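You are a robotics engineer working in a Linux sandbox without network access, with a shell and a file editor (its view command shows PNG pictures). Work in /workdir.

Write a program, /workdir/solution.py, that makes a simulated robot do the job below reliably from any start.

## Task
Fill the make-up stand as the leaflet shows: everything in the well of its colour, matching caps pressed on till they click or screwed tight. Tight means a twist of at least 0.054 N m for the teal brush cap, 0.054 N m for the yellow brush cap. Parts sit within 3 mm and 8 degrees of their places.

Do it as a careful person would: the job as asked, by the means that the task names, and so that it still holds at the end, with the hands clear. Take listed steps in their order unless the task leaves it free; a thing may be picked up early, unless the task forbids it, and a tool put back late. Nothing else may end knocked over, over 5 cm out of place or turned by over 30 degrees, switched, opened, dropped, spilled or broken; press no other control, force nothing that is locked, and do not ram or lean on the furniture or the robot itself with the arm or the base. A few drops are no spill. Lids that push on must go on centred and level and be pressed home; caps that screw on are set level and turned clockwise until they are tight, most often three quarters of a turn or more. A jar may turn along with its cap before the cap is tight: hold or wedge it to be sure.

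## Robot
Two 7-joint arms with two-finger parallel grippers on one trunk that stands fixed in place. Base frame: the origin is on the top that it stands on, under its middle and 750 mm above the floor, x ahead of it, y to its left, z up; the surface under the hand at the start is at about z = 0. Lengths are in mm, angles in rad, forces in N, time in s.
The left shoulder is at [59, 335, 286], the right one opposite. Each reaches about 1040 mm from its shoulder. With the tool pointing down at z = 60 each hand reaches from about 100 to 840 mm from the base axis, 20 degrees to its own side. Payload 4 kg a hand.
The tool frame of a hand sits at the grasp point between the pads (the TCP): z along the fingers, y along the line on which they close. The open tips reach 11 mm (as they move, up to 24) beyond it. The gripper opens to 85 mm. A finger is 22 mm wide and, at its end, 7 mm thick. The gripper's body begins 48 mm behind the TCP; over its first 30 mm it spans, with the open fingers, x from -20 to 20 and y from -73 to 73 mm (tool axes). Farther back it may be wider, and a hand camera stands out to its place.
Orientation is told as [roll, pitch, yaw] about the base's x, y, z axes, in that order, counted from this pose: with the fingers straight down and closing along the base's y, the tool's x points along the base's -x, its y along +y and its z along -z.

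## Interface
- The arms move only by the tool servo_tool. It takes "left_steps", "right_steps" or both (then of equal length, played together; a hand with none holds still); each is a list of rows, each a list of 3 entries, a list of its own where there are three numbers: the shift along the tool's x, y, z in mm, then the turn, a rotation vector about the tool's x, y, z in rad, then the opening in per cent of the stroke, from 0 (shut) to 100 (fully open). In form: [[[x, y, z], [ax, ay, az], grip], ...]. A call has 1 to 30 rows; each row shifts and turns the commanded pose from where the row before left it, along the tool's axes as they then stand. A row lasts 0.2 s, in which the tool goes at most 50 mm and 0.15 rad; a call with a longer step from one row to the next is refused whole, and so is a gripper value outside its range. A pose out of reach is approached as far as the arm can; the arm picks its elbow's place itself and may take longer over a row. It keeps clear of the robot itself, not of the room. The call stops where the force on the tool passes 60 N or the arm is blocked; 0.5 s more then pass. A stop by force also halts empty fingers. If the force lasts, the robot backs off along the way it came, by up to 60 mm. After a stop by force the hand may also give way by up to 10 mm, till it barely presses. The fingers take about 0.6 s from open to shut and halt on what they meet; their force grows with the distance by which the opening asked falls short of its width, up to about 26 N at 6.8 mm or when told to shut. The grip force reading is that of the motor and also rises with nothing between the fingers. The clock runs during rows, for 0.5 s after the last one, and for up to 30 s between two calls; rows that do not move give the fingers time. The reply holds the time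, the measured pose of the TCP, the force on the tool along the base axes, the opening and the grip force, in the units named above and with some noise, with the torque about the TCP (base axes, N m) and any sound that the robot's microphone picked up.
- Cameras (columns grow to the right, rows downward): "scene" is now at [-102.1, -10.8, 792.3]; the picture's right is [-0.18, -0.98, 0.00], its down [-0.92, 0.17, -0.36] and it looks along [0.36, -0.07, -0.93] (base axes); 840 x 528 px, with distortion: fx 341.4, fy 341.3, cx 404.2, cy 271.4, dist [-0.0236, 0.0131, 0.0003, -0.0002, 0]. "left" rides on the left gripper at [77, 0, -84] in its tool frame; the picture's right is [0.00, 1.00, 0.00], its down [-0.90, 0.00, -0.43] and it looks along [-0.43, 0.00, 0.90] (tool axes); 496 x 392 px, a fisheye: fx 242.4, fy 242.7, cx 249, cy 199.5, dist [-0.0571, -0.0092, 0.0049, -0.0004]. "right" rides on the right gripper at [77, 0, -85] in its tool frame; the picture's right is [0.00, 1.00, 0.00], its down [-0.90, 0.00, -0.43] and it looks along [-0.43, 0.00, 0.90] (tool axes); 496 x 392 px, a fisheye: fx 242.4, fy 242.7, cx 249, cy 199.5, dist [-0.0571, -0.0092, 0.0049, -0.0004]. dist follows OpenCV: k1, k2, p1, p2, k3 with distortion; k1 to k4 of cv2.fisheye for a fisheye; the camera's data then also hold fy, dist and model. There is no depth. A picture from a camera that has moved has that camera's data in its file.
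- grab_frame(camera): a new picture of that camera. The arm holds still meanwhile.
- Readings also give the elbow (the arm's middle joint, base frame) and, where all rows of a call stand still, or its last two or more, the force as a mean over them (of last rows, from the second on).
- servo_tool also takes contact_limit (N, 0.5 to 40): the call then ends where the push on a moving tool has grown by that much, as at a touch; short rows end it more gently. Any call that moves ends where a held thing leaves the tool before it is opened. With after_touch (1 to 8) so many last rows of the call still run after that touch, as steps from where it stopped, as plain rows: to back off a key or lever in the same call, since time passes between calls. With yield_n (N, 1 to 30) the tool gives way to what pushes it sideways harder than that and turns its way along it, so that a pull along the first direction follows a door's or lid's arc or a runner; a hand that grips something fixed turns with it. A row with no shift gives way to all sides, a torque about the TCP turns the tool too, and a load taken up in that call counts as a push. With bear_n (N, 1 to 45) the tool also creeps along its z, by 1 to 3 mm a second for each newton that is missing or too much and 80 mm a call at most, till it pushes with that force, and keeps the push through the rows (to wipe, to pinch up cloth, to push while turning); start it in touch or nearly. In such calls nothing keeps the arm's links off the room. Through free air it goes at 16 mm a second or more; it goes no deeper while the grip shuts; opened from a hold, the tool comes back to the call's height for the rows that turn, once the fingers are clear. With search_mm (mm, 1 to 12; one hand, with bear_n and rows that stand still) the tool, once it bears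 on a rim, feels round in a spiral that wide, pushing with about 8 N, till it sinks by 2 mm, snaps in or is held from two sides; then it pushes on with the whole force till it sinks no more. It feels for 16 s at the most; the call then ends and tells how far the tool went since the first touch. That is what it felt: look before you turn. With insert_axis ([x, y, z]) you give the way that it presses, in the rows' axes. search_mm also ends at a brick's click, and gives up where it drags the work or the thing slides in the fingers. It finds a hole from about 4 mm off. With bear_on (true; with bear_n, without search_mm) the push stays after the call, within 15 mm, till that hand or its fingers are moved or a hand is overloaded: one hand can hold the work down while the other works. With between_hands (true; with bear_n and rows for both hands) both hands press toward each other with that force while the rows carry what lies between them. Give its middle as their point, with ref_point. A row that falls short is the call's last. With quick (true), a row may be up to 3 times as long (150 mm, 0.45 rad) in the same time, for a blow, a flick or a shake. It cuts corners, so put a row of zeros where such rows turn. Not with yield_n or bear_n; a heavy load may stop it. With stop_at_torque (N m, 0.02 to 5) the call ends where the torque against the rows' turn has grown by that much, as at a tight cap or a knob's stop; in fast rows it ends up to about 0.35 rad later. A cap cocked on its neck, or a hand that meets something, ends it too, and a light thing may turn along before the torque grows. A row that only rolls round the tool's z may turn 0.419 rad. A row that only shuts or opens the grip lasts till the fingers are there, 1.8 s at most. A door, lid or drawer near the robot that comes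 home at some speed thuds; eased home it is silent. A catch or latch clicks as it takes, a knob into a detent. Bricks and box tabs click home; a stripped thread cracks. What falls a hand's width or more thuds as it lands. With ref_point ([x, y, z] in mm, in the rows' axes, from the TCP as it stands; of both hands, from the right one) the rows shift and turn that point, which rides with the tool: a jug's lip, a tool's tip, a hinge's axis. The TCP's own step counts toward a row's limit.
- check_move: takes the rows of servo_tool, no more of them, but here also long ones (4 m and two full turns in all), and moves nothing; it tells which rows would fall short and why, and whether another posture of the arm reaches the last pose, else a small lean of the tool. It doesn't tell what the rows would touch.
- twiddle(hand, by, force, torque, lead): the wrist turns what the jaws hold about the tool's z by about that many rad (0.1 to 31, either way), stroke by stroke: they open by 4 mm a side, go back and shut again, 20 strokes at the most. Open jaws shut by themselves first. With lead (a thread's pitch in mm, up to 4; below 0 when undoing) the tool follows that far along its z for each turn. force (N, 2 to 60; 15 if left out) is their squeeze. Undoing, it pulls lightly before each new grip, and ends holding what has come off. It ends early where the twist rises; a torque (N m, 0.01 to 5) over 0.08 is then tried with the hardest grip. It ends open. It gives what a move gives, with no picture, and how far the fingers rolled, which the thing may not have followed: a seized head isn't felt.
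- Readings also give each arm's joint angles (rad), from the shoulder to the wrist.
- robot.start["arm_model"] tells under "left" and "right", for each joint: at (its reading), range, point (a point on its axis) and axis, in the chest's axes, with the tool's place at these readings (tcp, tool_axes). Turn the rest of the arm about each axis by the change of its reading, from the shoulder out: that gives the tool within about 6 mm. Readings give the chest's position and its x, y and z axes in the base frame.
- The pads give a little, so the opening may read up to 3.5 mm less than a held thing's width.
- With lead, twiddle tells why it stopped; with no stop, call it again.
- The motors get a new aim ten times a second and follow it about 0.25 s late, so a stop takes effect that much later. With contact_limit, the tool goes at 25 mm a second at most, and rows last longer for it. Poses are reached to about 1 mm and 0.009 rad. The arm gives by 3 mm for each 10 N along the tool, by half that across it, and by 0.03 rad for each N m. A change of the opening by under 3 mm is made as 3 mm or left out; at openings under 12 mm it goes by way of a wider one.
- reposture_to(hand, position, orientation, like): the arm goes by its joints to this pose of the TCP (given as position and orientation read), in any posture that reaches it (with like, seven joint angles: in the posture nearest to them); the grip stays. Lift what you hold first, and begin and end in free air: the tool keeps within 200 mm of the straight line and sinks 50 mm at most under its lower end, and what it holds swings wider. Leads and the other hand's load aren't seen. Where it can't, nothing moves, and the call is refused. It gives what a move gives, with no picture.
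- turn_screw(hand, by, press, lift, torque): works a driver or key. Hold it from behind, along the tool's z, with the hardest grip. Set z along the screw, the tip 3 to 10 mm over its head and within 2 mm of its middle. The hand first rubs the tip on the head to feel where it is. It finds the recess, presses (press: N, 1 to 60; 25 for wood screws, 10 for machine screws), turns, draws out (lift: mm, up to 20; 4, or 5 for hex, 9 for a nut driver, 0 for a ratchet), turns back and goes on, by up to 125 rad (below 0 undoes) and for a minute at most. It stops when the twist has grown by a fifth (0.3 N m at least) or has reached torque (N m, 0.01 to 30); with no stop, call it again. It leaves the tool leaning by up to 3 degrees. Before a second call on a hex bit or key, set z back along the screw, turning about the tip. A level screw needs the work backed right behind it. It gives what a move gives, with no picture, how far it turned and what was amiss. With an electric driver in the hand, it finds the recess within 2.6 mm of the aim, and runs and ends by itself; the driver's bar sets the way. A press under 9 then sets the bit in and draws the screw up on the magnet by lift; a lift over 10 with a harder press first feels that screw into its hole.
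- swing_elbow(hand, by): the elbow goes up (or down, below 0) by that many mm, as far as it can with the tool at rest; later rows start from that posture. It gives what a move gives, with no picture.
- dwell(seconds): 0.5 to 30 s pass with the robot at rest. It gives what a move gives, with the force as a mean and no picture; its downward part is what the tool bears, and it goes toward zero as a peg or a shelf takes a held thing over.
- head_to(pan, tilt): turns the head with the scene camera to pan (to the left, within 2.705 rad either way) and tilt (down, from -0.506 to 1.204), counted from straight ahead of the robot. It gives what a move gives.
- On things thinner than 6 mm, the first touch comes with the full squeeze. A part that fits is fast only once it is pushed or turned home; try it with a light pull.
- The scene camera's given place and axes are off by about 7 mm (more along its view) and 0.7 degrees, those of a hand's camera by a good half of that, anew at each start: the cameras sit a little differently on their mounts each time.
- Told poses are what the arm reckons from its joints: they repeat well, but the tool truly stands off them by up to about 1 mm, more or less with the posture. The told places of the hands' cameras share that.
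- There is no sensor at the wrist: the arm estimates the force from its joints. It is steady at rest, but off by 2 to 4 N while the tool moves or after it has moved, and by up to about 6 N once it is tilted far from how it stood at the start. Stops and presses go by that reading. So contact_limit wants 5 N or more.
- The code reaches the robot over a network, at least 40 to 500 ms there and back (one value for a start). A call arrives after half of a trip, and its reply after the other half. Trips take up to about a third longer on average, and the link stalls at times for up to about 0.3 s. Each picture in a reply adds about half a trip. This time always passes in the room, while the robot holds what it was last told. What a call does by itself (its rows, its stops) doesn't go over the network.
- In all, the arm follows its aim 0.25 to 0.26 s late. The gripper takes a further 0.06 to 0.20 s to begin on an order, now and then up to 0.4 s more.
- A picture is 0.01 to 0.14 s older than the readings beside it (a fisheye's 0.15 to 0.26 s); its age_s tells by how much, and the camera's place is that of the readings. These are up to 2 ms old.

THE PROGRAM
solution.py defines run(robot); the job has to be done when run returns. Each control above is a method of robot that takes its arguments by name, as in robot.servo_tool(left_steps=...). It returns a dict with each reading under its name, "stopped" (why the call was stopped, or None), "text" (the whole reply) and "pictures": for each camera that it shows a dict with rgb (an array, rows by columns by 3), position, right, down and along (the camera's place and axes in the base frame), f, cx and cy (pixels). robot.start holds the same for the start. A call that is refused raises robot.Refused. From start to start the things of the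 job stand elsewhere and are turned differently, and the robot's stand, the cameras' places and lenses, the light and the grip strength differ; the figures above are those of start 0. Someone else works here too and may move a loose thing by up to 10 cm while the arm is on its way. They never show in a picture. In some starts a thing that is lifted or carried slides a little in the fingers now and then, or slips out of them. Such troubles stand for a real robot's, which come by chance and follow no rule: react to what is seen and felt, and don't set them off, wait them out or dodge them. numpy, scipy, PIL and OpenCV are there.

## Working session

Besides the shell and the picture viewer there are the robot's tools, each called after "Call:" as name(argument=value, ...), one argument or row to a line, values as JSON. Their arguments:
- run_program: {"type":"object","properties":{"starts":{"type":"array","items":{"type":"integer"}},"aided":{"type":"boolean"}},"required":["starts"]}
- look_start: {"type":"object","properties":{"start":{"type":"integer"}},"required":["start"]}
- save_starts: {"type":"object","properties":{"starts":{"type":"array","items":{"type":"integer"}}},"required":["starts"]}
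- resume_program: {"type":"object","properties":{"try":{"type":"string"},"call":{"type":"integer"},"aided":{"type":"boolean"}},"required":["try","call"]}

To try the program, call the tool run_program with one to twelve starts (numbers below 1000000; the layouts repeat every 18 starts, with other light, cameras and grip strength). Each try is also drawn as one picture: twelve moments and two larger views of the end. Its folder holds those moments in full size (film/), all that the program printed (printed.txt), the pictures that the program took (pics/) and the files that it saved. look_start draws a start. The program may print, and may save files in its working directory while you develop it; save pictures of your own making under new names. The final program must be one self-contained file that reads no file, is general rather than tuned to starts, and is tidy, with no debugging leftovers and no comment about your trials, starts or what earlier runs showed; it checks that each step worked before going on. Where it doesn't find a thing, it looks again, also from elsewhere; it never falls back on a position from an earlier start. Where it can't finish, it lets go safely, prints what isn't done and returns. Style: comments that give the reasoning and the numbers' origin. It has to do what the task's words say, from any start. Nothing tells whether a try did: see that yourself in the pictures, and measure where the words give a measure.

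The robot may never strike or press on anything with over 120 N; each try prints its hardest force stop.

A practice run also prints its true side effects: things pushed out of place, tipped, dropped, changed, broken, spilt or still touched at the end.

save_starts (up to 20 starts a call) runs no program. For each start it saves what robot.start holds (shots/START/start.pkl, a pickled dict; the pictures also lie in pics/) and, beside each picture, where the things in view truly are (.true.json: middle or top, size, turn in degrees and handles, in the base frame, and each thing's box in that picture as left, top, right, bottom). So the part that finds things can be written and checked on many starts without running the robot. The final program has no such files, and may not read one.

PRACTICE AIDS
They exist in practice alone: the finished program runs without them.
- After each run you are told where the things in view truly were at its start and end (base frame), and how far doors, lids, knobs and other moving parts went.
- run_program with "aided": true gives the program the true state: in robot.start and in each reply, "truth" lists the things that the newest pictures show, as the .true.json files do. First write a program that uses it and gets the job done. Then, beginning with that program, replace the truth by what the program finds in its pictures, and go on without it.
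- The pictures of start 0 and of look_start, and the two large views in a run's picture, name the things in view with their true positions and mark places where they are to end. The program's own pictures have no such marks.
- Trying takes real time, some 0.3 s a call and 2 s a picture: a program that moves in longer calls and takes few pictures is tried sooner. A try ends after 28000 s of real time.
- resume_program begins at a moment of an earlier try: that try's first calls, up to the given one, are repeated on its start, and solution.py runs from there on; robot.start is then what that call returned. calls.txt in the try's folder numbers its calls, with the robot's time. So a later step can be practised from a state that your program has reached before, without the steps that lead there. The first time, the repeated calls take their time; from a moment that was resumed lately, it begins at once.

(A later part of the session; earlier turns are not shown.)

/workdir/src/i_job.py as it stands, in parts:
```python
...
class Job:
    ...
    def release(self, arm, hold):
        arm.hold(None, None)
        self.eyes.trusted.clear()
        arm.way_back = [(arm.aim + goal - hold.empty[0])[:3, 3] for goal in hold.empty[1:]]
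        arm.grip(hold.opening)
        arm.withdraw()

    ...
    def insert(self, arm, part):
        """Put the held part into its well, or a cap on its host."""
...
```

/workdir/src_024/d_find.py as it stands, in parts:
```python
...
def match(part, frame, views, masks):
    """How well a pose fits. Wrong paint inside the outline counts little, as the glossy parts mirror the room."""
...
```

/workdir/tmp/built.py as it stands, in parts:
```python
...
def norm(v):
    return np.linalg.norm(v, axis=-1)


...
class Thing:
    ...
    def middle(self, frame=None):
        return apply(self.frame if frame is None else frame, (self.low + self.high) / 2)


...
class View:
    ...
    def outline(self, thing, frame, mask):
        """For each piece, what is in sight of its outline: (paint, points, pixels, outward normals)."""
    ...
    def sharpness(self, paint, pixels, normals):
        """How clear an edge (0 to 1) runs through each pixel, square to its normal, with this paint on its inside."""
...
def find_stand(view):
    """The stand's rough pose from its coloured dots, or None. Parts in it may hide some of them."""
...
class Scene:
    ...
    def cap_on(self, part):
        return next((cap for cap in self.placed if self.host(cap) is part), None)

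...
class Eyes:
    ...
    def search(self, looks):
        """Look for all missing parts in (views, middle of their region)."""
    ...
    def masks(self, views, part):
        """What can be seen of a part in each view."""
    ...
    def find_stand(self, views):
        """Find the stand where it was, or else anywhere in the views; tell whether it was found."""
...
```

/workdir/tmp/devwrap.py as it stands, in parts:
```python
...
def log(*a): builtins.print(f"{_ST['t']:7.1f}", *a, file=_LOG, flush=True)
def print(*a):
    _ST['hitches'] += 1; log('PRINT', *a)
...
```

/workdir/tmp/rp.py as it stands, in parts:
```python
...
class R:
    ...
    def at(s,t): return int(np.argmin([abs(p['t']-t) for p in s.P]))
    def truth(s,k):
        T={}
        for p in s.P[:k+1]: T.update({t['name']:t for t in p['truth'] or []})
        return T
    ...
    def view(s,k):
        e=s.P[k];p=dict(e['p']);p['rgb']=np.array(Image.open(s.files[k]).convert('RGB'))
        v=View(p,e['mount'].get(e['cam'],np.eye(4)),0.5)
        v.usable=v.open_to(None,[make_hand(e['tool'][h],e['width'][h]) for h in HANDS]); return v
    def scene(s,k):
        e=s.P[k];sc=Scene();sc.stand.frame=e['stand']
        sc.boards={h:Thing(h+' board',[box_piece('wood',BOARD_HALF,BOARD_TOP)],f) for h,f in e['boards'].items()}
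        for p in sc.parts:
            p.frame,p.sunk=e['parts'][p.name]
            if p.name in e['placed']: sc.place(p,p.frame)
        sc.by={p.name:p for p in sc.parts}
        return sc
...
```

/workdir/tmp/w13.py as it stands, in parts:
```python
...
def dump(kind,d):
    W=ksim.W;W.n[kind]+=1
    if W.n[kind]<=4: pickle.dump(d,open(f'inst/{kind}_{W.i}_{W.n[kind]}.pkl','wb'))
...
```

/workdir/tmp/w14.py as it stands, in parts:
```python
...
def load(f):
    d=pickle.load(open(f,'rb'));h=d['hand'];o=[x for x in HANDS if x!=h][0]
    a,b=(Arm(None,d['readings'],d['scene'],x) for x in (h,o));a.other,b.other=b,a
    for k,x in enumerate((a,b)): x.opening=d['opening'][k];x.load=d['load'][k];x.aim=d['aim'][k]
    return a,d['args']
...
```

```bash
cd /workdir/tmp; cat cr.py; cat pk.py; python3 cr.py 024_start9:510:yellow_nail_polish 024_start9:517:yellow_nail_polish 024_start9:522:yellow_nail_polish 024_start9:586:yellow_nail_polish 024_start9:590:yellow_nail_polish 024_start9:594:yellow_nail_polish 024_start15:147:teal_nail_polish 024_start15:153:teal_nail_polish
```

```text
"""cr.py run:t:name ..."""
from rp import *
ims=[]
for a in sys.argv[1:]:
    run,t,n=a.split(':');r=R(run);k=r.at(float(t));e=r.P[k];sc=r.scene(k);p=sc.stand if n=='stand' else sc.by[n.replace('_',' ')]
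    ims.append(crop(r.view(k),p,p.frame if p.frame is not None else e['tool'][e['cam']]@e['held'],260 if n=='stand' else 90,230,n!='stand'))
cv2.imwrite('o.png',grid(ims,min(len(ims),7)))
import sys,glob,re
for f in sorted(glob.glob(f'/workdir/runs/{sys.argv[1]}*/log.txt')):
    L=open(f).read().split('\n')
    for i,l in enumerate(L):
        if 'PECK' in l:
            seat=[float(x) for x in re.search(r'\[(.*)\]',l)[1].split()];out=[]
            j=i-1
            while True:
                if 'feel' in L[j] and 'press' not in L[j]:
                    p=[float(x) for x in re.search(r'\[(.*?)\]',L[j])[1].split()];out.append('%.1f,%.1f:%.1f'%tuple(a-b for a,b in zip(p,seat)))
                j+=1
                if j>=len(L) or j>i and 'try_at' not in L[j]: break
            ih=next(x for x in L[i::-1] if 'inhand' in x);rf=next(x for x in L[i::-1] if 'refit' in x)
            print(f.split('/')[-2],l[:38].split(' seat')[0],'true',ih.split('true')[1],'host',rf.split('err')[-1].split('tilt')[0],' '.join(out))
```

View /workdir/tmp/o.png

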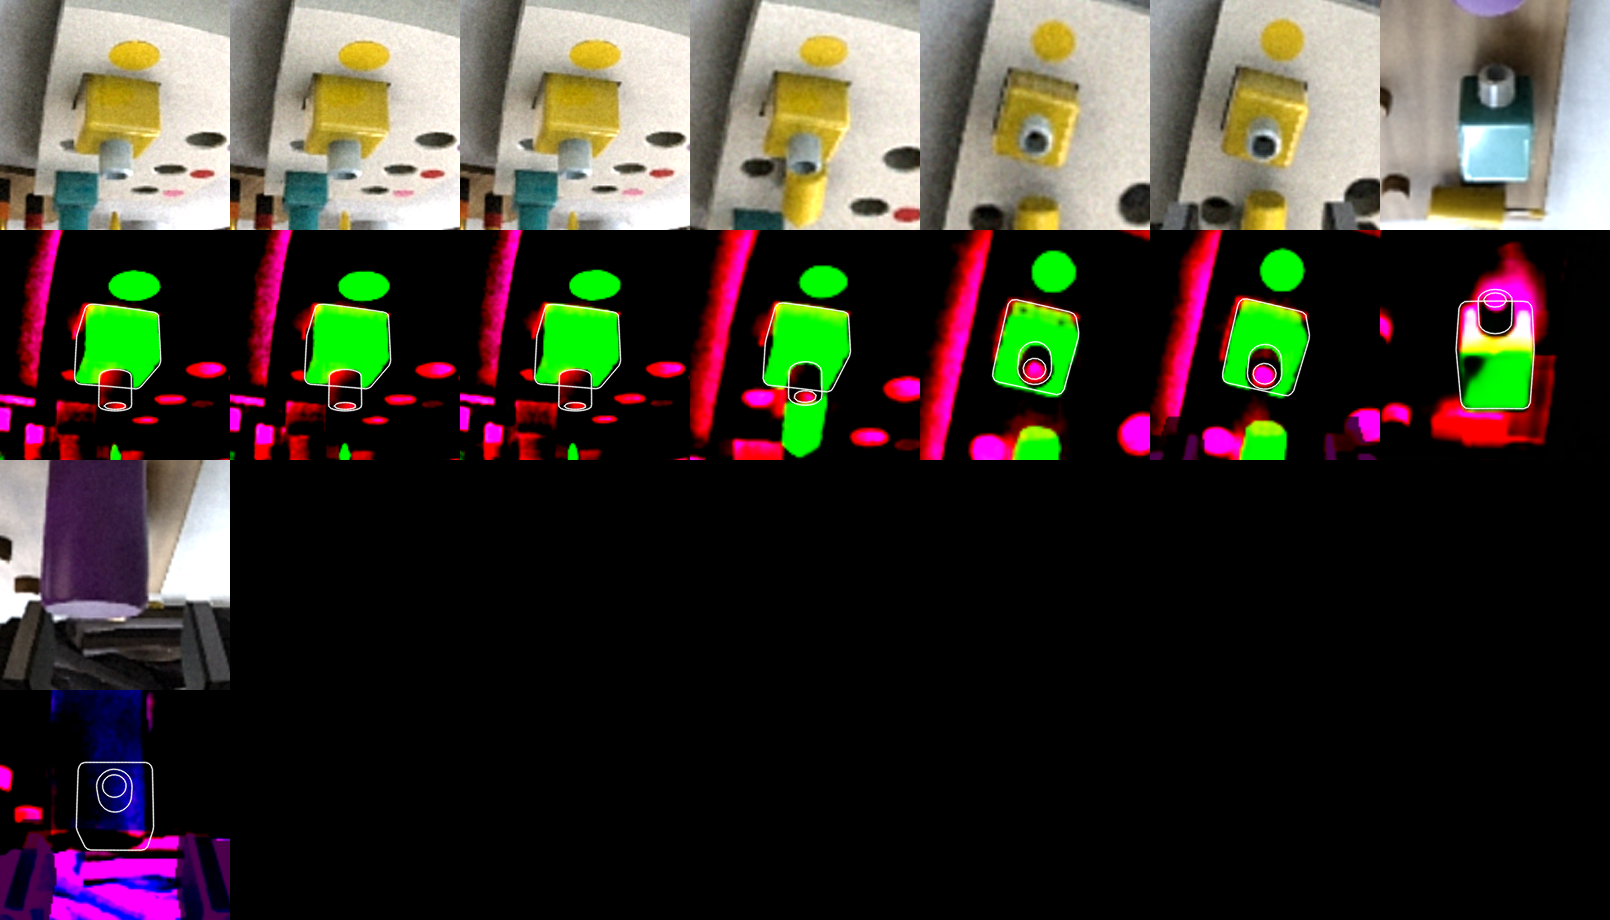

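```bash
cd /workdir/tmp; cat devwrap.py; cat > ins.py <<'E'
from rp import *
import re
for f in sorted(glob.glob('/workdir/runs/0*/log.txt')):
    name=f.split('/')[-2]
    if name[:3]<(sys.argv[1] if len(sys.argv)>1 else '017'): continue
    L=open(f).read().split('\n');r=None;cur=None;out=[]
    for i,l in enumerate(L):
        if 'inhand' in l: part=re.search(r'inhand (.*?) (SLID|true)',l)[1];t=float(l.split()[0])
        if 'deliver.insert.feel' in l:
            r=r or R(name);k=r.at(t);T={x['name']:x for x in r.P[k]['truth'] or []}
            tr=next((x for n,x in T.items() if n==part),None)
            z=float(re.search(r'\[(.*?)\]',l)[1].split()[2]);out.append((part,z,tr and tr.get('tilt')))
        if 'PECK' in l: out.append((part,'peck',None))
        if 'insert.release.grip' in l:
            z=float(re.search(r'\[(.*?)\]',l)[1].split()[2])
            if len(out)>1: print(name,int(t),out[0][0],[(round(a-z,1) if a!='peck' else a,b) for _,a,b in out])
            out=[]
E
python3 - <<'E'
from rp import *
r=R('024_start9');print([x for x in r.P[r.at(517)]['truth'] if 'yellow' in x['name']])
E
python3 ins.py
```

```text
# ===== dev logging =====
import pickle, time, traceback, builtins, sys
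np.set_printoptions(precision=1, suppress=True, linewidth=200)
_LOG = open('log.txt', 'w'); _ST = dict(t=0.0, n=0, truth={}, job=None, pics=[], hitches=0)
def log(*a): builtins.print(f"{_ST['t']:7.1f}", *a, file=_LOG, flush=True)
def print(*a):
    _ST['hitches'] += 1; log('PRINT', *a)
_CAP = dict(hitches=20, t=2100)
class _Cap(Exception): pass
class _Proxy:
    def __init__(s, r): s._r = r; s.start = r.start; s.Refused = r.Refused
    def __getattr__(s, name):
        f = getattr(s._r, name)
        def call(**k):
            if _ST['hitches'] > _CAP['hitches'] or _ST['t'] > _CAP['t']: raise _Cap()
            try: r = f(**k)
            except s._r.Refused as e:
                log('REFUSED', name, e, *([k['hand'], [a.joints.tolist() for a in _ST['job'].arms], np.round(k['like'], 3).tolist()] if 'like' in k else [])); raise
            _ST['n'] += 1; _ST['t'] = r.get('time', _ST['t']); j = _ST['job']
            if r.get('truth'): _ST['truth'].update({t['name']: t for t in r['truth']})
            if name == 'grab_frame':
                p = r['pictures'][k['camera']]
                _ST['pics'].append(dict(cam=k['camera'], t=_ST['t'], call=_ST['n'], p={a: b for a, b in p.items() if a != 'rgb'}, truth=r.get('truth'), who=[fr.name for fr in traceback.extract_stack()[-6:-2]],
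                    tool={a.hand: a.tool for a in j.arms}, width={a.hand: a.width for a in j.arms}, mount={a.hand: a.mount for a in j.arms}, held=next((a.held for a in j.arms if a.hand == k['camera']), None), part=_ST.get('part'),
                    stand=j.scene.stand.frame, boards={h: b.frame for h, b in j.scene.boards.items()}, parts={q.name: (q.frame, q.sunk) for q in j.scene.parts}, placed=[q.name for q in j.scene.placed]))
                pickle.dump(_ST['pics'], open('pics.pkl', 'wb')); log(f"#{_ST['n']} pic {len(_ST['pics'])}")
            elif name != 'head_to':
                h = k.get('hand') or ('left' if 'left_steps' in k else 'right')
                extra = [l.replace("the force on the tool changed by as much as was asked; the commanded pose now lies on the row's line, as far along as the tool got", 'TOUCH') for l in r['text'].split('\n') if not l.startswith(('left_', 'right_', 'time', 'chest', 'head pan', 'left joints', 'right joints', 'hardest press', 'stops so'))]
                who = [fr.name for fr in traceback.extract_stack()[-5:-1] if fr.name != 'play']
                log(f"#{_ST['n']}", h[0], '.'.join(who), len(k.get(h + '_steps', [])), np.array(r[h + '_position']), 'F', np.array(r[h + '_wrist_force']), 'w', r[h + '_gripper_width'], *extra, *(['q', np.array(r[h + '_joint angles'])] if 'travel' in who else []),
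                    *(['miss', np.round(abs(np.array(k['like']) - r[h + '_joint angles']).max(), 2)] if 'like' in k else []))
            return r
        return call
def _err(part, frame):
    t = _ST['truth'].get(part.name)
    if t is None or frame is None: return ''
    return f"err {part.middle(frame) - t['centre']} tilt {np.degrees(np.arccos(np.clip(frame[2, 2], -1, 1))):.0f}/{t['tilt']}"
def _wrap(cls, name, before=None, after=None):
    f = getattr(cls, name) if isinstance(cls, type) else cls[name]
    def g(*a, **k):
        c = before(*a, **k) if before else None; t0 = time.process_time()
        r = f(*a, **k)
        if after: after(r, c, time.process_time() - t0, *a, **k)
        return r
    setattr(cls, name, g) if isinstance(cls, type) else cls.__setitem__(name, g)
def _pose(p, f): return 'None' if f is None else f"{p.middle(f)} z{np.round(f[:3, 2], 2).tolist()}"
def _take(j, part, hold): _ST['part'] = part.name
_wrap(Job, 'take', _take)
_wrap(globals(), 'solve_mount', None, lambda r, c, dt, *a: log('MOUNT', r[0][:3, 3], round(r[1], 2)))
_wrap(Eyes, 'search', lambda e, l: e.scene.missing(), lambda r, c, dt, e, l: [log('FOUND', p.name, _pose(p, p.frame), _err(p, p.frame)) for p in c])
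_wrap(Eyes, 'refit', lambda e, p, v: p.frame, lambda r, c, dt, e, p, v: log('refit', p.name, p.middle() - p.middle(c), f'{np.degrees(apart(c, p.frame)[1]):.1f}deg', _err(p, p.frame)))
_wrap(Eyes, 'check_stand', lambda e, v: e.scene.stand.frame, lambda r, c, dt, e, v: apart(c, e.scene.stand.frame)[0] > 1 and log('stand moved', (e.scene.stand.frame - c)[:2, 3], _err(Thing('make-up stand', e.scene.stand.pieces), e.scene.stand.frame)))
def _slide(r, c, dt, s, tool, v):
    t = _ST['truth'].get(s.part.name)
    log('inhand', s.part.name, *(['SLID', s.part.middle(r) - s.part.middle(s.gripped), f'{np.degrees(apart(r, s.gripped)[1]):.0f}deg'] if r is not s.gripped else []), 'true', apply(inverse(tool), t['centre']) - s.part.middle(s.gripped) if t else '')
_wrap(Slide, 'follow', None, _slide)
_wrap(Eyes, 'check_ends', lambda e, p, v: p.pointing, lambda r, c, dt, e, p, v: p.kind != 'lipstick' and abs(p.frame[2, 2]) < .9 and log('ends', p.name, round(c, 2), round(p.pointing, 2)))
_wrap(Job, 'peck', lambda j, a, p, seat: log('PECK', p.name, 'seat', seat[:3, 3]))
_wrap(Scene, 'lose', lambda s, p: log('LOSE', p.name))
_wrap(Scene, 'furnish', lambda s, l, c: log('ROOM', *[None if f is None else f[:2, 3] for f in (l, c, s.boards['left'].frame, s.boards['right'].frame)]))
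_wrap(Planner, 'next_move', None, lambda r, c, dt, *a: log('PLAN', f'{dt:.1f}s', *([r[0].name, _pose(r[0], r[0].frame), r[1].hold.arm.hand, r[1].hold.grip.slant, round(r[1].hold.grip.cost, 1), r[1].hold.opening, '->', _pose(r[0], r[1].spot)] if r else ['NONE'])))
_wrap(Job, '__init__', lambda j, r: _ST.update(job=j))
_run = run
def run(robot):
    try: _run(_Proxy(robot))
    except _Cap: log('CAPPED'); builtins.print('CAPPED')
    except Exception: log('CRASH', traceback.format_exc()); builtins.print('CRASH'); return
    finally: log('CPU', round(time.process_time()))
    j = _ST['job']; builtins.print('done', len(j.scene.done), 'hitches', _ST['hitches'] - 1)
[{'name': 'yellow nail polish', 'centre': [314.0, -44.0, 39.0], 'size': [28.0, 28.0, 50.0], 'yaw': 106.0, 'tilt': 0, 'foot_top_z': [14.0, 64.0]}, {'name': 'yellow brush cap', 'centre': [314.0, -43.0, 106.0], 'size': [20.0, 20.0, 58.0], 'yaw': -148.0, 'tilt': 11, 'foot_top_z': [76.0, 137.0]}]
017_start1 302 teal brush cap [(6.5, 1), (5.8, 1), ('peck', None)]
017_start1 446 yellow brush cap [(6.5, 2), (6.0, 2), ('peck', None)]
017_start1 1044 purple lipstick cap [(18.4, 0), (17.8, 0), ('peck', None)]
017_start8 321 teal brush cap [(6.3, 1), (6.1, 1), ('peck', None)]
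017_start8 760 red lipstick [(13.8, 0), (0.0, 0)]
017_start8 872 pink lipstick cap [(18.3, 0), (0.9, 0)]
017_start8 1054 blue blusher brush [(15.5, 2), (13.7, 2), ('peck', None)]
020_start4 1840 purple lipstick cap [(2.0, 1), (2.0, 1), ('peck', None), (18.9, 0), (1.7, 0)]
020_start5 240 teal brush cap [(6.3, 2), (6.5, 2), ('peck', None)]
020_start6 452 teal brush cap [(6.0, 1), (5.9, 3), ('peck', None)]
020_start6 1135 red lipstick cap [(20.4, 1), (1.1, 4)]
020_start7 265 teal brush cap [(6.1, 0), (6.2, 3), ('peck', None)]
020_start7 1099 purple lipstick cap [(34.2, 177), (34.4, 177), ('peck', None), (1.0, 0)]
020_start7 1170 pink lipstick cap [(19.3, 0), (0.3, 0)]
020_start9 593 teal brush cap [(5.4, 0), (0.1, 5)]
020_start9 796 yellow brush cap [(6.3, 1), (0.0, 1)]
020_start9 1458 pink lipstick cap [(17.9, 0), (0.9, 0)]
020_start9 1781 orange lipstick cap [(18.4, 0), (18.6, 0), ('peck', None)]
021_start11 235 teal brush cap [(6.3, 1), (0.0, 2)]
021_start11 823 purple lipstick cap [(18.7, 0), (18.8, 1), (18.9, 1), ('peck', None)]
021_start11 1170 orange lipstick cap [(36.1, 179), (36.1, 179), (35.9, 179), ('peck', None), (19.6, 1), (20.1, 0), (36.3, 1), ('peck', None)]
021_start14 233 teal brush cap [(5.3, 1), (0.1, 7)]
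021_start14 966 blue blusher brush [(8.9, 0), (0.2, 0)]
021_start16 204 teal brush cap [(6.5, 1), (6.6, 1), (6.6, 1), ('peck', None)]
021_start16 383 yellow brush cap [(6.5, 2), (6.2, 2), (6.1, 1), ('peck', None)]
021_start16 1043 red lipstick cap [(17.9, 0), (18.3, 0), (-0.2, 0)]
021_start16 1169 blue blusher brush [(15.3, 0), (0.2, 0)]
021_start17 429 yellow brush cap [(5.9, 1), (0.0, 1)]
021_start17 1035 pink lipstick cap [(18.2, 1), (0.7, 1)]
021_start17 1146 orange lipstick cap [(18.1, 0), (0.7, 0)]
021_start2 267 teal brush cap [(5.0, 1), (4.4, 5), (-0.2, 5)]
021_start3 533 yellow brush cap [(5.9, 1), (4.9, 4), (0.0, 8)]
024_start0 566 teal brush cap [(6.1, 1), (0.0, 2)]
024_start12 174 teal nail polish [(13.8, 4), (13.2, 4), (13.3, 4), ('peck', None)]
024_start13 380 yellow brush cap [(5.9, 1), (0.1, 7)]
024_start13 952 blue blusher brush [(14.0, 0), (16.2, 1), (15.7, 1), ('peck', None)]
024_start15 393 teal brush cap [(18.2, 1), (15.4, 4), (15.0, 4), ('peck', None)]
024_start15 955 pink lipstick [(15.5, 2), (15.9, 2), (14.4, 2), ('peck', None)]
024_start5 288 teal brush cap [(6.3, 1), (6.3, 1), (5.8, 1), ('peck', None)]
024_start5 471 yellow brush cap [(28.1, 4), (0.1, 4)]
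024_start5 602 pink lipstick [(14.3, 0), (14.5, 0), (0.1, 0)]
024_start5 640 red lipstick [(15.0, 0), (0.0, 0)]
024_start5 878 red lipstick cap [(18.0, 1), (18.4, 1), (18.5, 1), ('peck', None)]
024_start7 238 teal brush cap [(5.3, 1), (5.2, 4), (0.1, 5)]
024_start7 586 red lipstick [(15.2, 4), (15.2, 4), (15.0, 3), ('peck', None)]
024_start9 356 teal brush cap [(5.4, 1), (0.0, 6)]
024_start9 522 yellow brush cap [(-3.4, 1), (17.7, 11), (6.0, 18), ('peck', None)]
```

```bash
cd /workdir
awk '$1>680 && $1<870' runs/024_start7/log.txt | cut -c1-170 | grep -v " pic \|look_round\|travel"| head -30; grep -h "hardest" runs/024_start9/calls.txt | head -3; ls runs/024_start9; sed -n 150,153p runs/024_start9/calls.txt | cut -c1-300; cd tmp; python3 rp.py 024_start7 t808 t811 t836
```

```text
  680.9 #217 l g.take.grip 2 [373.2 330.4  53.3] F [ 1.1 -0.7  0.2] w 18.8
  680.9 LOSE purple lipstick
  683.7 #218 l deliver.withdraw.move 11 [372.9 330.  193.4] F [ 1.5  0.1 -0.6] w 18.8
  685.9 PRINT purple lipstick: the left arm stopped: stopped in row 8 (left hand): the held thing left the tool; the commanded pose is now the measured one
  686.9 #220 l do_step.advance.deliver 2 [356.9 275.3 212.7] F [ 1.6 -0.7 -0.2] w 0.0
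  688.3 #221 l advance.deliver.grip 2 [356.9 275.3 212.6] F [ 1.7 -0.6 -0.3] w 30.8
  688.3 PRINT lipstick: the purple lipstick is out of the hand
  701.6 LOSE orange lipstick
  701.6 FOUND purple lipstick [290.8 277.5  17.5] z[-0.96, 0.29, -0.0] err [-0.2 -0.5 -0.5] tilt 90/90
  701.6 FOUND orange lipstick [223.4 225.4  17.5] z[-0.88, -0.48, -0.0] err [ 0.4 -0.6 -0.5] tilt 90/90
  701.6 PLAN 25.0s orange lipstick [223.4 225.4  17.5] z[-0.88, -0.48, -0.0] left (114, 1) 0.2 31.0 -> [176.5 -38.9   9.5] z[-0.5, 0.87, 0.0]
  734.1 refit orange lipstick [-0.1  0.4  0. ] 0.1deg err [ 0.3 -0.2 -0.5] tilt 90/90
  739.8 #232 l approach.lower.feel 24 [253.1 241.6  73. ] F [ 0.  -0.6  1.1] w 30.8
  739.8 refit orange lipstick [ 0.1 -0.1  0. ] 0.0deg err [ 0.4 -0.3 -0.5] tilt 90/90
  742.9 #234 l approach.lower.feel 11 [238.9 234.1  36.4] F [ 1.4 -1.3  0.3] w 30.8
  744.1 #235 l g.take.grip 2 [238.9 234.1  36.5] F [ 1.5 -1.5  0.5] w 18.8
  744.1 LOSE orange lipstick
  746.9 #236 l deliver.withdraw.move 11 [238.9 234.1 174.4] F [-0.3 -0.4 -1. ] w 18.8
  754.9 inhand orange lipstick true [-0.2 -0.5 -0.2]
  761.9 #241 l deliver.lay_down.feel 30 [185.1 -54.2  31.8] F [ 1.8 -0.4  0.8] w 18.8
  763.0 #242 l deliver.lay_down.feel 3 [184.8 -53.8  28.6] F [ 1.7 -0.3  1.8] w 18.8 stopped in row 3 (left hand): TOUCH
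  764.2 #243 l lay_down.release.grip 2 [184.8 -53.8  28.5] F [ 1.7 -0.3  1.3] w 30.8
  767.2 #244 l release.withdraw.move 12 [192.9 -68.2 174.5] F [ 1.2 -1.4 -2.2] w 30.8
  767.2 PLAN 1.7s orange lipstick [176.5 -38.9   9.5] z[-0.5, 0.87, 0.0] right (55, 0) 0.8 31.0 -> None
  777.8 refit orange lipstick [-1.4 -0.8  0. ] 0.0deg err [ 1.1 -0.8 -0.5] tilt 90/90
  784.0 #249 r approach.lower.feel 26 [160.9 -15.   60.8] F [0.8 0.4 4.2] w 31.6
  784.0 refit orange lipstick [ 0.1 -0.4  0. ] 0.0deg err [ 1.3 -1.1 -0.5] tilt 90/90
  787.1 #251 r approach.lower.feel 11 [172.3 -35.2  28. ] F [1.1 1.5 2.4] w 31.6
  788.5 #252 r g.take.grip 2 [172.3 -35.2  28. ] F [1.1 1.5 2.5] w 18.8
  788.5 LOSE orange lipstick
calls.txt
film
film.png
log.txt
pics
pics.pkl
printed.txt
solution.py
150 511.1 s grab_frame
151 514.6 s servo_tool
152 517.0 s servo_tool
153 517.4 s grab_frame
```

View /workdir/tmp/o.png

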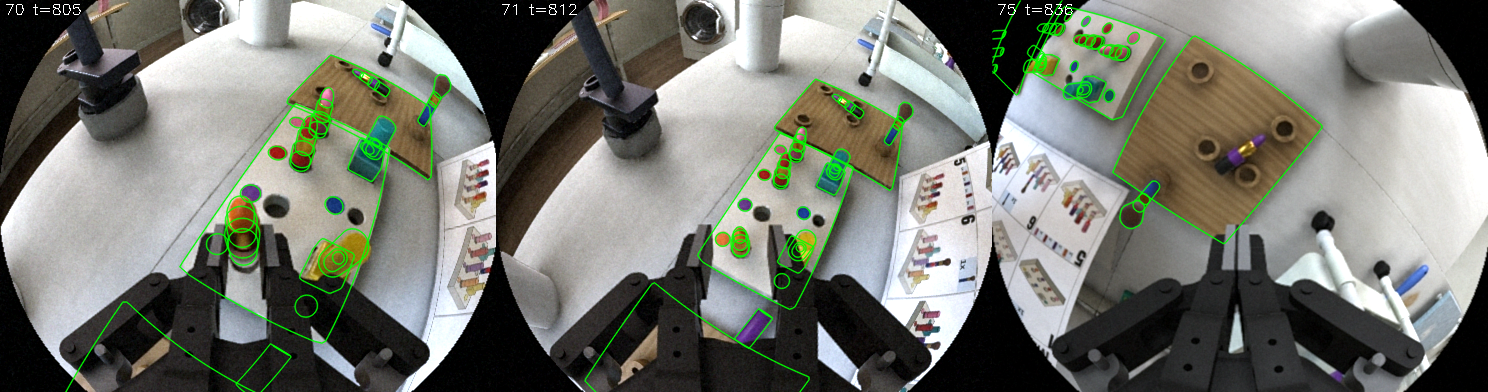

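```bash
cd /workdir/tmp; cat ksim.py | cut -c1-240; cat w18.py; cat draw.py | head -30; grep "==" k7.txt | grep FAIL | cut -c1-50; grep STUCK k7.txt | cut -c1-150
```

```text
"""kinematic stand-in: ksim.py [-v] [drop=0.1] [seed=1] [jit=1] layouts"""
import os,sys,time,pickle,builtins,traceback
os.environ['OMP_NUM_THREADS']='1';sys.path.insert(0,'/workdir/src')
import i_job,h_look,g_plan,f_arm,cam
from i_job import *
import multiprocessing as mp
cv2.setNumThreads(1);np.set_printoptions(precision=1,suppress=True,linewidth=200)
OPT=dict(drop=0,seed=0,jit=0,move=0,miss=1,cpu=400);OPT.update({k:float(v) for k,v in (a.split('=') for a in sys.argv[1:] if '=' in a)})
VERB='-v' in sys.argv
class Cap(Exception): pass
class Fake:
    class Refused(Exception): pass
    def __init__(s,i):
        s.start={k:v for k,v in cam.start(i%18).items() if k!='pictures'};s.t=0;s.n=Counter();s.rng=np.random.default_rng(int(i+100*OPT['seed']));s.out=[];s.i=i
        chest=pose(np.array(s.start["chest axes"]).T,s.start["chest position"]);s.c0=time.process_time()
        s.chain={h:Chain(s.start['arm_model'][h],chest) for h in HANDS};s.q={h:np.array(s.start[h+'_joint angles']) for h in HANDS}
        s.w={h:85. for h in HANDS};s.holding=None;s.touch=None;s.target=None
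        s.F=pickle.load(open(f'/workdir/tmp/found{i%18}.pkl','rb'));s.R=pickle.load(open(f'/workdir/tmp/room{i%18}.pkl','rb'))
        if i>=18: s.generate()
        s.true={n:nudged(f,OPT['jit']*s.rng.normal(size=6)*(1,1,0,0,0,.02),f[:3,3]) for n,f in s.F['parts'].items()}
    def generate(s):
        g=np.random.default_rng(s.i);sc=Scene();B=s.F['boards'];mid=(B['left'][:3,3]+B['right'][:3,3])/2
        j=g.integers(18);F=pickle.load(open(f'/workdir/tmp/found{j}.pkl','rb'));L=pickle.load(open(f'/workdir/tmp/room{j}.pkl','rb'))[0]
        s.R=(shifted(L,(mid-(F['boards']['left'][:3,3]+F['boards']['right'][:3,3])/2)*(1,1,0)),*s.R[1:])
        sc.boards={h:Thing(h,[box_piece('wood',BOARD_HALF,BOARD_TOP)],flat_pose(*b[:2,3],0,yaw_of(b))) for h,b in B.items()}
        sc.furnish(*s.R[:2]);sc.cloth=s.R[2];sc.move_stand(s.F['stand'])
        for p in sc.parts:
            b=sc.boards['right' if p.kind in HOSTS else 'left'].frame
            while p.frame is None:
                xy=g.uniform(-1,1,2)*(np.array(BOARD_HALF)+(25 if p.kind=='brush cap' else 16));out=abs(xy)-BOARD_HALF;yaw=g.uniform(0,6.28)
                if p.kind=='blusher brush': f=inverse(b)@s.F['parts'][p.name]
                elif p.kind=='brush cap': f=p.lying(*xy,8*(out.max()<0),yaw)
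                elif out.max()<0: f=p.standing(*xy,8,yaw)
                else:
                    k=out.argmax();d=np.eye(2)[k]*np.sign(xy[k]);xy[k]=d[k]*(BOARD_HALF[k]+g.uniform(1,9)+p.core[2])
                    f=p.lying(*xy,0,np.arctan2(d[1],d[0])+g.normal()*(.2 if p.square else .03))
                f=b@f;bl=balls_of(p,f)
                if p.kind=='blusher brush' or sc.clutter(p).gaps(bl[:,:3],bl[:,3],20).min()>(8 if f[2,2]>.9 else -1) and sc.room.gaps(bl[:,:3],bl[:,3],9).min()>-8 and sc.ground().gaps(bl[:,:3],bl[:,3]*.7,9).min()>-1.5 and sc.over_cloth(p.mi
        s.F['parts']={p.name:p.frame for p in sc.parts}
    def log(s,*a): s.out.append(f'{s.t:6.0f} '+' '.join(map(str,a)));VERB and builtins.print(s.out[-1],flush=True)
    def tool(s,h): return s.chain[h].forward(s.q[h])[0][0]
    def reply(s,text='',stopped=None):
        if time.process_time()-s.c0>OPT['cpu']: raise Cap()
        r=dict(text=text,stopped=stopped)
        for h in HANDS:
            T=s.tool(h);r.update({h+'_position':T[:3,3],h+'_orientation':Rotation.from_matrix(T[:3,:3]@TOOL_DOWN).as_euler('xyz'),h+'_joint angles':s.q[h].copy(),h+'_gripper_width':s.w[h]})
        return r
    def servo_tool(s,left_steps=None,right_steps=None,contact_limit=None):
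        h='left' if left_steps else 'right';T=s.tool(h);c=s.chain[h];s.t+=.8;s.n['calls']+=1
        for d,a,g in left_steps or right_steps:
            T=T@pose(turn(a),d);s.t+=max(.2,norm(d)/25 if contact_limit else 0)
            if contact_limit and s.touch is not None and T[2,3]<s.touch:
                T[2,3]=s.touch;s.q[h]=c.follow(s.q[h],T)[0];return s.reply(TOUCHED+' snap','touch')
            q=c.follow(s.q[h],T)[0]
            if c.slack(q)<0 or apart(c.forward(q)[0][0],T)[0]>3: s.log('LIMIT',h,q);return s.reply('out of reach')
            s.q[h]=q
        s.w[h]=max(g*.85,2*s.target[1].radius if s.target and s.target[0]==h else 0)
        return s.reply()
    def reposture_to(s,hand,position,orientation,like):
        c=s.chain[hand];T=pose(Rotation.from_euler('xyz',orientation).as_matrix()@TOOL_DOWN,position)
        null=np.linalg.svd(c.jacobian(like)[1][0])[2][-1];q=c.follow(like+null/abs(null).max()*np.clip(s.rng.laplace(0,.06),-.19,.19)*OPT['miss'],T)[0]
        if c.slack(q)<.05: q=np.array(like)
        s.t+=2.4+abs(q-s.q[hand]).max()/.4;s.q[hand]=q;s.n['swings']+=1;VERB and s.log('   swing',hand,T[:3,3],q)
        return s.reply()
    def twiddle(s,hand,by,**k):
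        s.n['tw']+=1;s.t+=55 if s.n['tw']%2 else 5
        return s.reply(f"fingers rolled: {13 if s.n['tw']%2 else .1} rose to the torque")
W=None
def wrap(cls,name):
    f=getattr(cls,name)
    def deco(g): setattr(cls,name,lambda *a,**k:g(f,*a,**k))
    return deco
def hitch(*a):
    W.log('PRINT',*a);W.n['hitch']+=1
    if W.n['hitch']>40: raise Cap()
i_job.print=hitch
@wrap(Eyes,'get_bearings')
def _(f,e):
    e.scene.boards={h:Thing(h,[box_piece('wood',BOARD_HALF,BOARD_TOP)],flat_pose(*b[:2,3],0,yaw_of(b))) for h,b in W.F['boards'].items()}
    e.leaflet,e.castor=W.R[:2];e.scene.furnish(*W.R[:2])
h_look.solve_mount=lambda v,s:(np.eye(4),0);h_look.find_board=lambda v,h:None;h_look.find_trolley=lambda v,b:None;h_look.find_cloth=lambda v,b:W.R[2]
@wrap(Eyes,'look')
def _(f,e,arm):
    W.n['pics']+=1
    if arm.held is not None and arm.width<3: raise Hitch('slipped')
@wrap(Eyes,'find_stand')
def _(f,e,v): e.scene.move_stand(W.F['stand']);return True
@wrap(Eyes,'search')
def _(f,e,looks):
    for p in e.scene.missing():
        if any(norm((W.true[p.name][:3,3]-c)[:2])<270 for _,c in looks): p.frame=W.true[p.name];p.pointing=1.
for n in ('check_round','check_stand','refit','check_ends'): setattr(Eyes,n,lambda *a:None)
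Eyes.gone=lambda *a:set()
@wrap(Arm,'feel')
def _(f,a,*goals,**k):
    who=[fr.name for fr in traceback.extract_stack()][-3]
    W.touch={'insert':goals[-1][2,3]+OVERRUN,'lay_down':goals[-1][2,3]+10}.get(who)
    if who in('insert','lay_down') and who=='lay_down': W.true[a.scene.carried.name]=shifted(goals[-1],10*EZ)@a.held
    try: return f(a,*goals,**k)
    finally: W.touch=None
def scatter(sc,p,c,spread,upright=False):
    while True:
        x,y=c[:2]+W.rng.normal(size=2)*spread;fl=sc.floor_at(np.array([x,y,0.]));yaw=W.rng.uniform(0,6.28)
        fr=p.standing(x,y,fl,yaw) if upright else p.lying(x,y,fl,yaw);b=balls_of(p,fr)
        if fl<20 and (sc.floor_at(b[:,:3]+[[[14,14,0]],[[-14,-14,0]],[[14,-14,0]],[[-14,14,0]]])==fl).all() and sc.clutter(p).gaps(b[:,:3],b[:,3],9).min()>0 and sc.room.gaps(b[:,:3],b[:,3],9).min()>-5 and sc.over_cloth(np.array([x,y,0.]))>-
@wrap(Job,'approach')
def _(f,j,p,hold):
    if p not in j.scene.placed and W.rng.random()<OPT['move']:
        hold.arm.travel(hold.empty[::-1]+hold.loaded[1:])
        W.true[p.name]=scatter(j.scene,p,p.middle(),45,p.frame[2,2]>.9);W.log('MOVED',p.name,p.middle(W.true[p.name]),W.true[p.name][:3,2]);j.scene.lose(p);raise Moved('moved')
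    f(j,p,hold);W.target=(hold.arm.hand,p)
@wrap(Job,'take')
def _(f,j,p,hold):
    f(j,p,hold);a=hold.arm;a.hold(p,nudged(a.held,OPT['jit']*W.rng.normal(size=6)*(.6,0,.6,0,.012,0),p.middle(a.held)))
    if W.rng.random()<OPT['drop']:
        d=-a.tool[2,:3]*(1,0,1)*W.rng.uniform(2,11);a.hold(p,shifted(a.held,d));VERB and W.log('SLIDE',d)
@wrap(Arm,'grip')
def _(f,a,o):
    if o>0: W.target=None
    f(a,o)
@wrap(Job,'carry')
def _(f,j,arm,p,*a):
    if W.rng.random()<OPT['drop']:
        W.true[p.name]=scatter(j.scene,p,arm.tool[:3,3],60);W.target=None;W.w[arm.hand]=0;W.log('DROP',p.name,p.middle(W.true[p.name]),W.true[p.name][:3,2]);raise Hitch('left the tool')
    return f(j,arm,p,*a)
def shoved(p,f,h):
    d=(h.loaded[1]-h.loaded[0])[:3,3]
    if h.opening: z=(h.empty[0]@inverse(h.grip.tool))[:3,2];return nudged(f,np.append(0*EZ,EZ*np.arcsin(np.cross(f[:3,2],z)[2])),apply(f,p.core))
    return shifted(f,d/2 if abs(norm(d)-11)<.1 else d-3*unit(d))
@wrap(Job,'shove')
def _(f,j,p,hold):
    W.log('PRINT SHOVE',p.name,p.middle(),hold.opening or (hold.loaded[1]-hold.loaded[0])[:3,3],hold.grip.slant);f(j,p,hold);W.target=None
    W.true[p.name]=shoved(p,W.true[p.name],hold)
def ab(p): return p.colour[:2]+'-'+''.join(w[0] for w in p.kind.split())
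@wrap(Planner,'next_move')
def _(f,pl,parts):
    t0=time.process_time();r=f(pl,parts);dt=time.process_time()-t0;W.n['plan']+=dt;W.n['moves']+=1
    if not r:
        sc=pl.scene;pickle.dump((sc,parts,{h:W.q[h] for h in HANDS}),open(f'/workdir/tmp/stuck_{W.i}_{int(OPT["seed"])}.pkl','wb'));W.log('STUCK',[(p.name,p.middle(),p.frame[:3,2]) for p in parts]);raise Cap()
    if r and VERB: W.log('PLAN',f'{dt:.1f}s',r[0].name,r[0].middle(),r[0].frame[:3,2],r[1].hold.arm.hand,r[1].hold.grip.slant,round(r[1].hold.grip.cost,1),*(() if r[1].spot is None else ('->',r[1].spot[:3,3],r[1].spot[:3,2])))
    return r
@wrap(Arm,'route')
def _(f,a,path,*x,**k):
    t0=time.process_time();r=f(a,path,*x,**k);dt=time.process_time()-t0;W.n['route']+=dt
    if VERB and (dt>1.5 or not r): W.log('   route',a.hand,f'{dt:.1f}s',path[0][:3,3],r and (len(r.line),len(r.stops)),'from',a.joints)
    return r
def one(i):
    global W
    W=Fake(i);j=Job(W);W.job=j
    try: j.run()
    except Hitch as h: W.log('STOPPED',h)
    except Cap: W.log('CAPPED')
    except Exception: W.log(traceback.format_exc())
    left=[ab(p) for p in j.scene.parts if p not in j.scene.done];seen=set()
    lines=[l[:150] if 'Traceback' not in l else l for l in W.out if not any(x in l for x in ('left the tool','out of the hand',': moved')) and (left or 'PRINT' in l or 'LIMIT' in l) and not (l[7:] in seen or seen.add(l[7:]))]
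    return '\n'.join([f"== {i} {'FAIL '+str(left) if left else 'ok'} t={W.t:.0f} cpu={time.process_time()-W.c0:.0f} "+' '.join(f'{k}={v:.0f}' for k,v in W.n.items() if k!='tw')]+([] if VERB else lines[:10]))
if __name__=='__main__':
    L=[int(a) for a in sys.argv[1:] if a.isdigit()] or range(18)
    if len(L)==1: builtins.print(one(L[0]))
    else:
        with mp.Pool(2) as P:
            for r in P.imap(one,L): builtins.print(r,flush=True)
from w14 import *
import cam;NM=Planner.next_move
from ksim import shoved
for n in sys.argv[1:]:
    sc,parts,q=pickle.load(open(f'stuck_{n}.pkl','rb'));rd=dict(cam.start(0))
    arms=[Arm(None,rd,sc,h) for h in HANDS];arms[0].other,arms[1].other=arms[::-1];pl=Planner(sc,arms);p=parts[0]
    for k in range(8):
        t0=time.process_time();r=NM(pl,[p]);h=r and r[1].hold
        print(n,p.name,p.middle(),round(time.process_time()-t0),h and (h.arm.hand,h.grip.slant,h.opening,r[1].shove,(h.loaded[1]-h.loaded[0])[:3,3]),flush=True)
        if not h or not r[1].shove: break
        p.frame=shoved(p,p.frame,h)
import sys;sys.path.insert(0,'/workdir/src')
from i_job import *
import pickle
def top(sc,c,size=330,px=420):
    g=np.stack(np.meshgrid(c[0]+np.linspace(size/2,-size/2,px),c[1]+np.linspace(size/2,-size/2,px),0.,indexing='ij'),-1)[:,:,0]
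    fl=sc.floor_at(g);im=np.full((px,px,3),200,np.uint8);im[fl>1]=(110,150,190);im[fl>20]=240;im[sc.over_cloth(g)<-1]=(120,90,90)
    for z,col in ((150,170),(70,140),(15,60)): im[sc.room.gaps(g+z*EZ,0,5)<0]=col
    for h in HANDS:
        for x,y,r,t in FITTINGS[h]: im[norm((g-apply(sc.boards[h].frame,(x,y,0)))[...,:2])<r]=(60,90,130)
    C=dict(teal=(160,160,0),yellow=(0,220,240),pink=(180,130,255),red=(0,0,220),purple=(160,30,120),orange=(0,120,255),blue=(220,60,0))
    for p in sc.others():
        for paint,pts in p.pieces:
            q=apply(p.frame,pts);uv=np.rint((np.array([c[1],c[0]])+size/2-q[:,[1,0]])*px/size).astype(np.int32)
            cv2.fillConvexPoly(im,cv2.convexHull(uv),C.get(paint.split()[0],(30,30,30) if paint in('black','hole') else (150,200,220)))
    return im
if __name__=='__main__':
    from rp import grid
    ims=[]
    for n in sys.argv[1:]:
        sc,parts,q=pickle.load(open(f'stuck_{n}.pkl','rb'));im=top(sc,parts[0].middle());cv2.putText(im,f'{n} {parts[0].name} {np.rint(parts[0].middle())}',(4,14),0,.45,(0,0,0),1);ims.append(im)
    cv2.imwrite('o.png',grid(ims,min(4,len(ims))))
== 4 FAIL ['re-l', 'pi-lc', 're-lc', 'pu-lc', 'or-
== 6 FAIL ['re-l', 'pi-lc', 're-lc', 'pu-lc', 'or-
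== 12 FAIL ['te-np', 'te-bc', 'ye-bc', 'pi-l', 're
== 23 FAIL ['pi-l', 'pi-lc', 're-lc', 'pu-lc', 'or
== 32 FAIL ['te-np', 'te-bc', 'ye-bc', 'pi-l', 're
   937 STUCK [('red lipstick', array([327.4, 409.8,   9.5]), array([-0.7, -0.7,  0. ]))]
  1052 STUCK [('red lipstick', array([371.1, 441. ,   9.5]), array([-0.4,  0.9,  0. ]))]
   110 STUCK [('teal nail polish', array([339.3, 430.7,  14. ]), array([ 0.8, -0.6,  0. ]))]
   634 STUCK [('pink lipstick', array([349.5, 484.5,   9.5]), array([-0.4, -0.9,  0. ]))]
   115 STUCK [('teal nail polish', array([396.1, 508.5,  14. ]), array([-0.1, -1. ,  0. ]))]
```

```bash
cd /workdir/tmp; grep -n "LEAST_SHARE" ../src/d_find.py | head -2; cat > v1.py <<'E'
from rp import *
import multiprocessing as mp
cv2.setNumThreads(1)
def edge(v,p,f,m):
    s=[v.sharpness(paint,px+n*[[[-1.5]],[[-.5]],[[.5]]],n).max(0) for paint,_,px,n in v.outline(p,f,m) if paint!='hole']
    return np.concatenate(s) if s else np.zeros(0)
def one(name):
    r=R(name);out=[]
    for k,e in enumerate(r.P):
        if not e.get('truth') or 'who' not in e: continue
        T={t['name']:t for t in e['truth']};who=e['who']
        if e['held'] is not None and e['width'][e['cam']]>3:
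            sc=r.scene(k);p=sc.by[e['part']];p.sunk=None;v=r.view(k);f=e['tool'][e['cam']]@e['held']
            a=v.match(p,f,v.usable);s=edge(v,p,f,v.usable)
            out.append(('hand',name,int(e['t']),p.name,norm(p.middle(f)-T[p.name]['centre']) if p.name in T else -1,a,len(s),s.mean() if len(s) else 0))
        elif e['held'] is None and 'insert' in who[-2:]:
            sc=r.scene(k);p=sc.by[e['part']];v=r.view(k);ey=Eyes(None,sc,[]);m=ey.masks([v],p)
            a=v.match(p,p.frame,m[0]);s=edge(v,p,p.frame,m[0])
            out.append(('post',name,int(e['t']),p.name,norm((p.middle()-T[p.name]['centre'])[:2]) if p.name in T else -1,a,len(s),s.mean() if len(s) else 0))
        if k>=3 and all('review' in r.P[j].get('who',()) for j in range(k-3,k+1)) and (k+1==len(r.P) or 'review' not in r.P[k+1]['who']) and norm((e['tool'][e['cam']]-e['stand'])[:2,3])<150:
            sc=r.scene(k);vs=[r.view(j) for j in range(k-3,k+1)];ey=Eyes(None,sc,[]);T=r.truth(k)
            if not ey.find_stand(vs): continue
            for p in sc.placed:
                m=ey.masks(vs,p);a=np.mean([v.match(p,p.frame,x) for v,x in zip(vs,m)],0);s=np.concatenate([edge(v,p,p.frame,x) for v,x in zip(vs,m)])
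                out.append(('round' if sc.cap_on(p) is None else 'under',name,int(e['t']),p.name,norm((p.middle()-T[p.name]['centre'])[:2]),a,len(s),s.mean() if len(s) else 0))
    return out
if __name__=='__main__':
    names=[f.split('/')[-2] for f in sorted(glob.glob('/workdir/runs/02*/pics.pkl'))]
    with mp.Pool(2) as P: D=sum(P.map(one,names),[])
    pickle.dump(D,open('v1.pkl','wb'));print(len(D))
E
time python3 v1.py; cat > v2.py <<'E'
import pickle,numpy as np,sys
np.set_printoptions(precision=2,suppress=True,linewidth=200)
D=pickle.load(open('v1.pkl','rb'))
def met(d):
    a=d[5];return [a[0,1],a[0,0]/max(a[0,1],1),a[1,0]/max(a[1,1],1),a[2,0]/max(a[2,1],1),d[6],d[7]]
for g in ('hand','post','round','under'):
  for kind in ("nail polish","brush cap","lipstick","lipstick cap","blusher brush"):
    E=[d for d in D if d[0]==g and d[3].split(' ',1)[1]==kind];ok=[d for d in E if 0<=d[4]<3.5]
    if not ok: continue
    M=np.array([met(d) for d in ok]);P=np.percentile(M,(0,5,50,95,100),0)
    print(g,kind,len(ok),'area',P[[0,2],0].round(),'own',P[:3,1],'rest',P[:3,2],'strip',P[2:,3],'edge',P[:3,5])
    for d in [d for d in E if d[4]>=8][:4]: print('     BAD',d[1:4],round(d[4]),np.array(met(d)))
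E
python3 v2.py
```

```text
9:LEAST_SHARE = {"nail polish": 0.35, "brush cap": 0.4, "lipstick": 0.25, "lipstick cap": 0.4, "blusher brush": 0.3}
199:    return best if best.share > LEAST_SHARE[part.kind] else None
1303
hand nail polish 82 area [614. 880.] own [0.46 0.63 0.86] rest [0.   0.03 0.34] strip [0.   0.09 0.2 ] edge [0.37 0.4  0.51]
     BAD ('020_start9', 358, 'teal nail polish') 12 [1271.37    0.86    0.29    0.    112.      0.42]
     BAD ('024_start15', 166, 'teal nail polish') 32 [635.5    0.7    0.23   0.38  91.     0.33]
     BAD ('024_start15', 172, 'teal nail polish') 37 [699.67   0.76   0.43   0.48  93.     0.36]
hand brush cap 129 area [164. 724.] own [0.48 0.56 0.71] rest [0.   0.   0.26] strip [0.03 0.24 0.32] edge [0.29 0.39 0.52]
hand lipstick 195 area [  5. 252.] own [0.   0.45 0.75] rest [0.08 0.38 0.7 ] strip [0.   0.05 0.18] edge [0.31 0.39 0.56]
     BAD ('020_start7', 624, 'pink lipstick') 38 [232.82   0.     0.23   0.29  68.     0.19]
     BAD ('020_start7', 628, 'pink lipstick') 13 [193.09   0.68   0.62   0.    79.     0.54]
hand lipstick cap 211 area [412. 704.] own [0.27 0.5  0.87] rest [0. 0. 0.] strip [0.01 0.19 0.29] edge [0.18 0.45 0.63]
     BAD ('020_start7', 982, 'purple lipstick cap') 8 [562.53   0.61   0.     0.08  44.     0.54]
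hand blusher brush 69 area [  0. 675.] own [0.   0.   0.61] rest [0.   0.39 0.53] strip [0.   0.06 0.11] edge [0.   0.13 0.54]
     BAD ('024_start9', 1396, 'blue blusher brush') 16 [ 0.    0.    0.4   0.   72.    0.12]
post nail polish 35 area [716. 794.] own [0.67 0.69 0.8 ] rest [0.28 0.3  0.39] strip [0.   0.1  0.11] edge [0.51 0.52 0.63]
     BAD ('024_start15', 180, 'teal nail polish') 12 [770.48   0.89   0.02   0.29  67.     0.36]
post brush cap 33 area [581. 795.] own [0.82 0.86 0.92] rest [0. 0. 0.] strip [0.28 0.42 0.47] edge [0.4  0.48 0.58]
     BAD ('024_start15', 469, 'teal brush cap') 62 [803.3    0.34   0.     0.35  64.     0.04]
     BAD ('024_start9', 585, 'yellow brush cap') 66 [802.88   0.39   0.     0.26  68.     0.22]
post lipstick 73 area [160. 207.] own [0.57 0.66 0.8 ] rest [0.05 0.26 0.54] strip [0.01 0.1  0.14] edge [0.41 0.47 0.56]
post lipstick cap 68 area [424. 671.] own [0.7  0.81 0.89] rest [0. 0. 0.] strip [0.08 0.17 0.21] edge [0.42 0.48 0.61]
post blusher brush 15 area [0. 0.] own [0. 0. 0.] rest [0.   0.31 0.47] strip [0.   0.05 0.11] edge [0.   0.34 0.57]
round nail polish 2 area [803. 808.] own [0.75 0.75 0.8 ] rest [0.3  0.3  0.31] strip [0.09 0.11 0.11] edge [0.53 0.54 0.59]
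round brush cap 57 area [417. 548.] own [0.64 0.7  0.94] rest [0. 0. 0.] strip [0.4  0.49 0.51] edge [0.33 0.35 0.44]
     BAD ('024_start15', 1317, 'teal brush cap') 63 [582.06   0.73   0.     0.49 154.     0.14]
     BAD ('024_start15', 1374, 'teal brush cap') 62 [575.06   0.7    0.     0.58 146.     0.08]
     BAD ('024_start15', 1598, 'teal brush cap') 62 [577.67   0.53   0.     0.4  156.     0.08]
     BAD ('024_start15', 1665, 'teal brush cap') 62 [521.99   0.74   0.     0.58 143.     0.09]
round lipstick 16 area [115. 194.] own [0.61 0.64 0.77] rest [0.21 0.22 0.49] strip [0.04 0.07 0.09] edge [0.48 0.49 0.52]
round lipstick cap 98 area [441. 626.] own [0.63 0.65 0.85] rest [0. 0. 0.] strip [0.07 0.12 0.15] edge [0.37 0.45 0.61]
round blusher brush 15 area [154. 166.] own [0.07 0.08 0.27] rest [0.39 0.4  0.43] strip [0.02 0.03 0.03] edge [0.38 0.41 0.45]
under nail polish 60 area [351. 459.] own [0.42 0.47 0.64] rest [0. 0. 0.] strip [0.03 0.05 0.07] edge [0.45 0.49 0.54]
     BAD ('024_start15', 1317, 'teal nail polish') 9 [491.56   0.85   0.     0.27 115.     0.38]
     BAD ('024_start15', 1374, 'teal nail polish') 10 [510.66   0.88   0.     0.29 130.     0.33]
     BAD ('024_start15', 1598, 'teal nail polish') 10 [491.98   0.55   0.     0.25 129.     0.24]
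     BAD ('024_start15', 1665, 'teal nail polish') 10 [509.59   0.84   0.     0.3  132.     0.35]
under lipstick 96 area [0. 0.] own [0. 0. 0.] rest [0.13 0.19 0.51] strip [0.03 0.07 0.07] edge [0.   0.   0.35]
real	1m44.776s
user	3m9.400s
sys	0m2.704s
```

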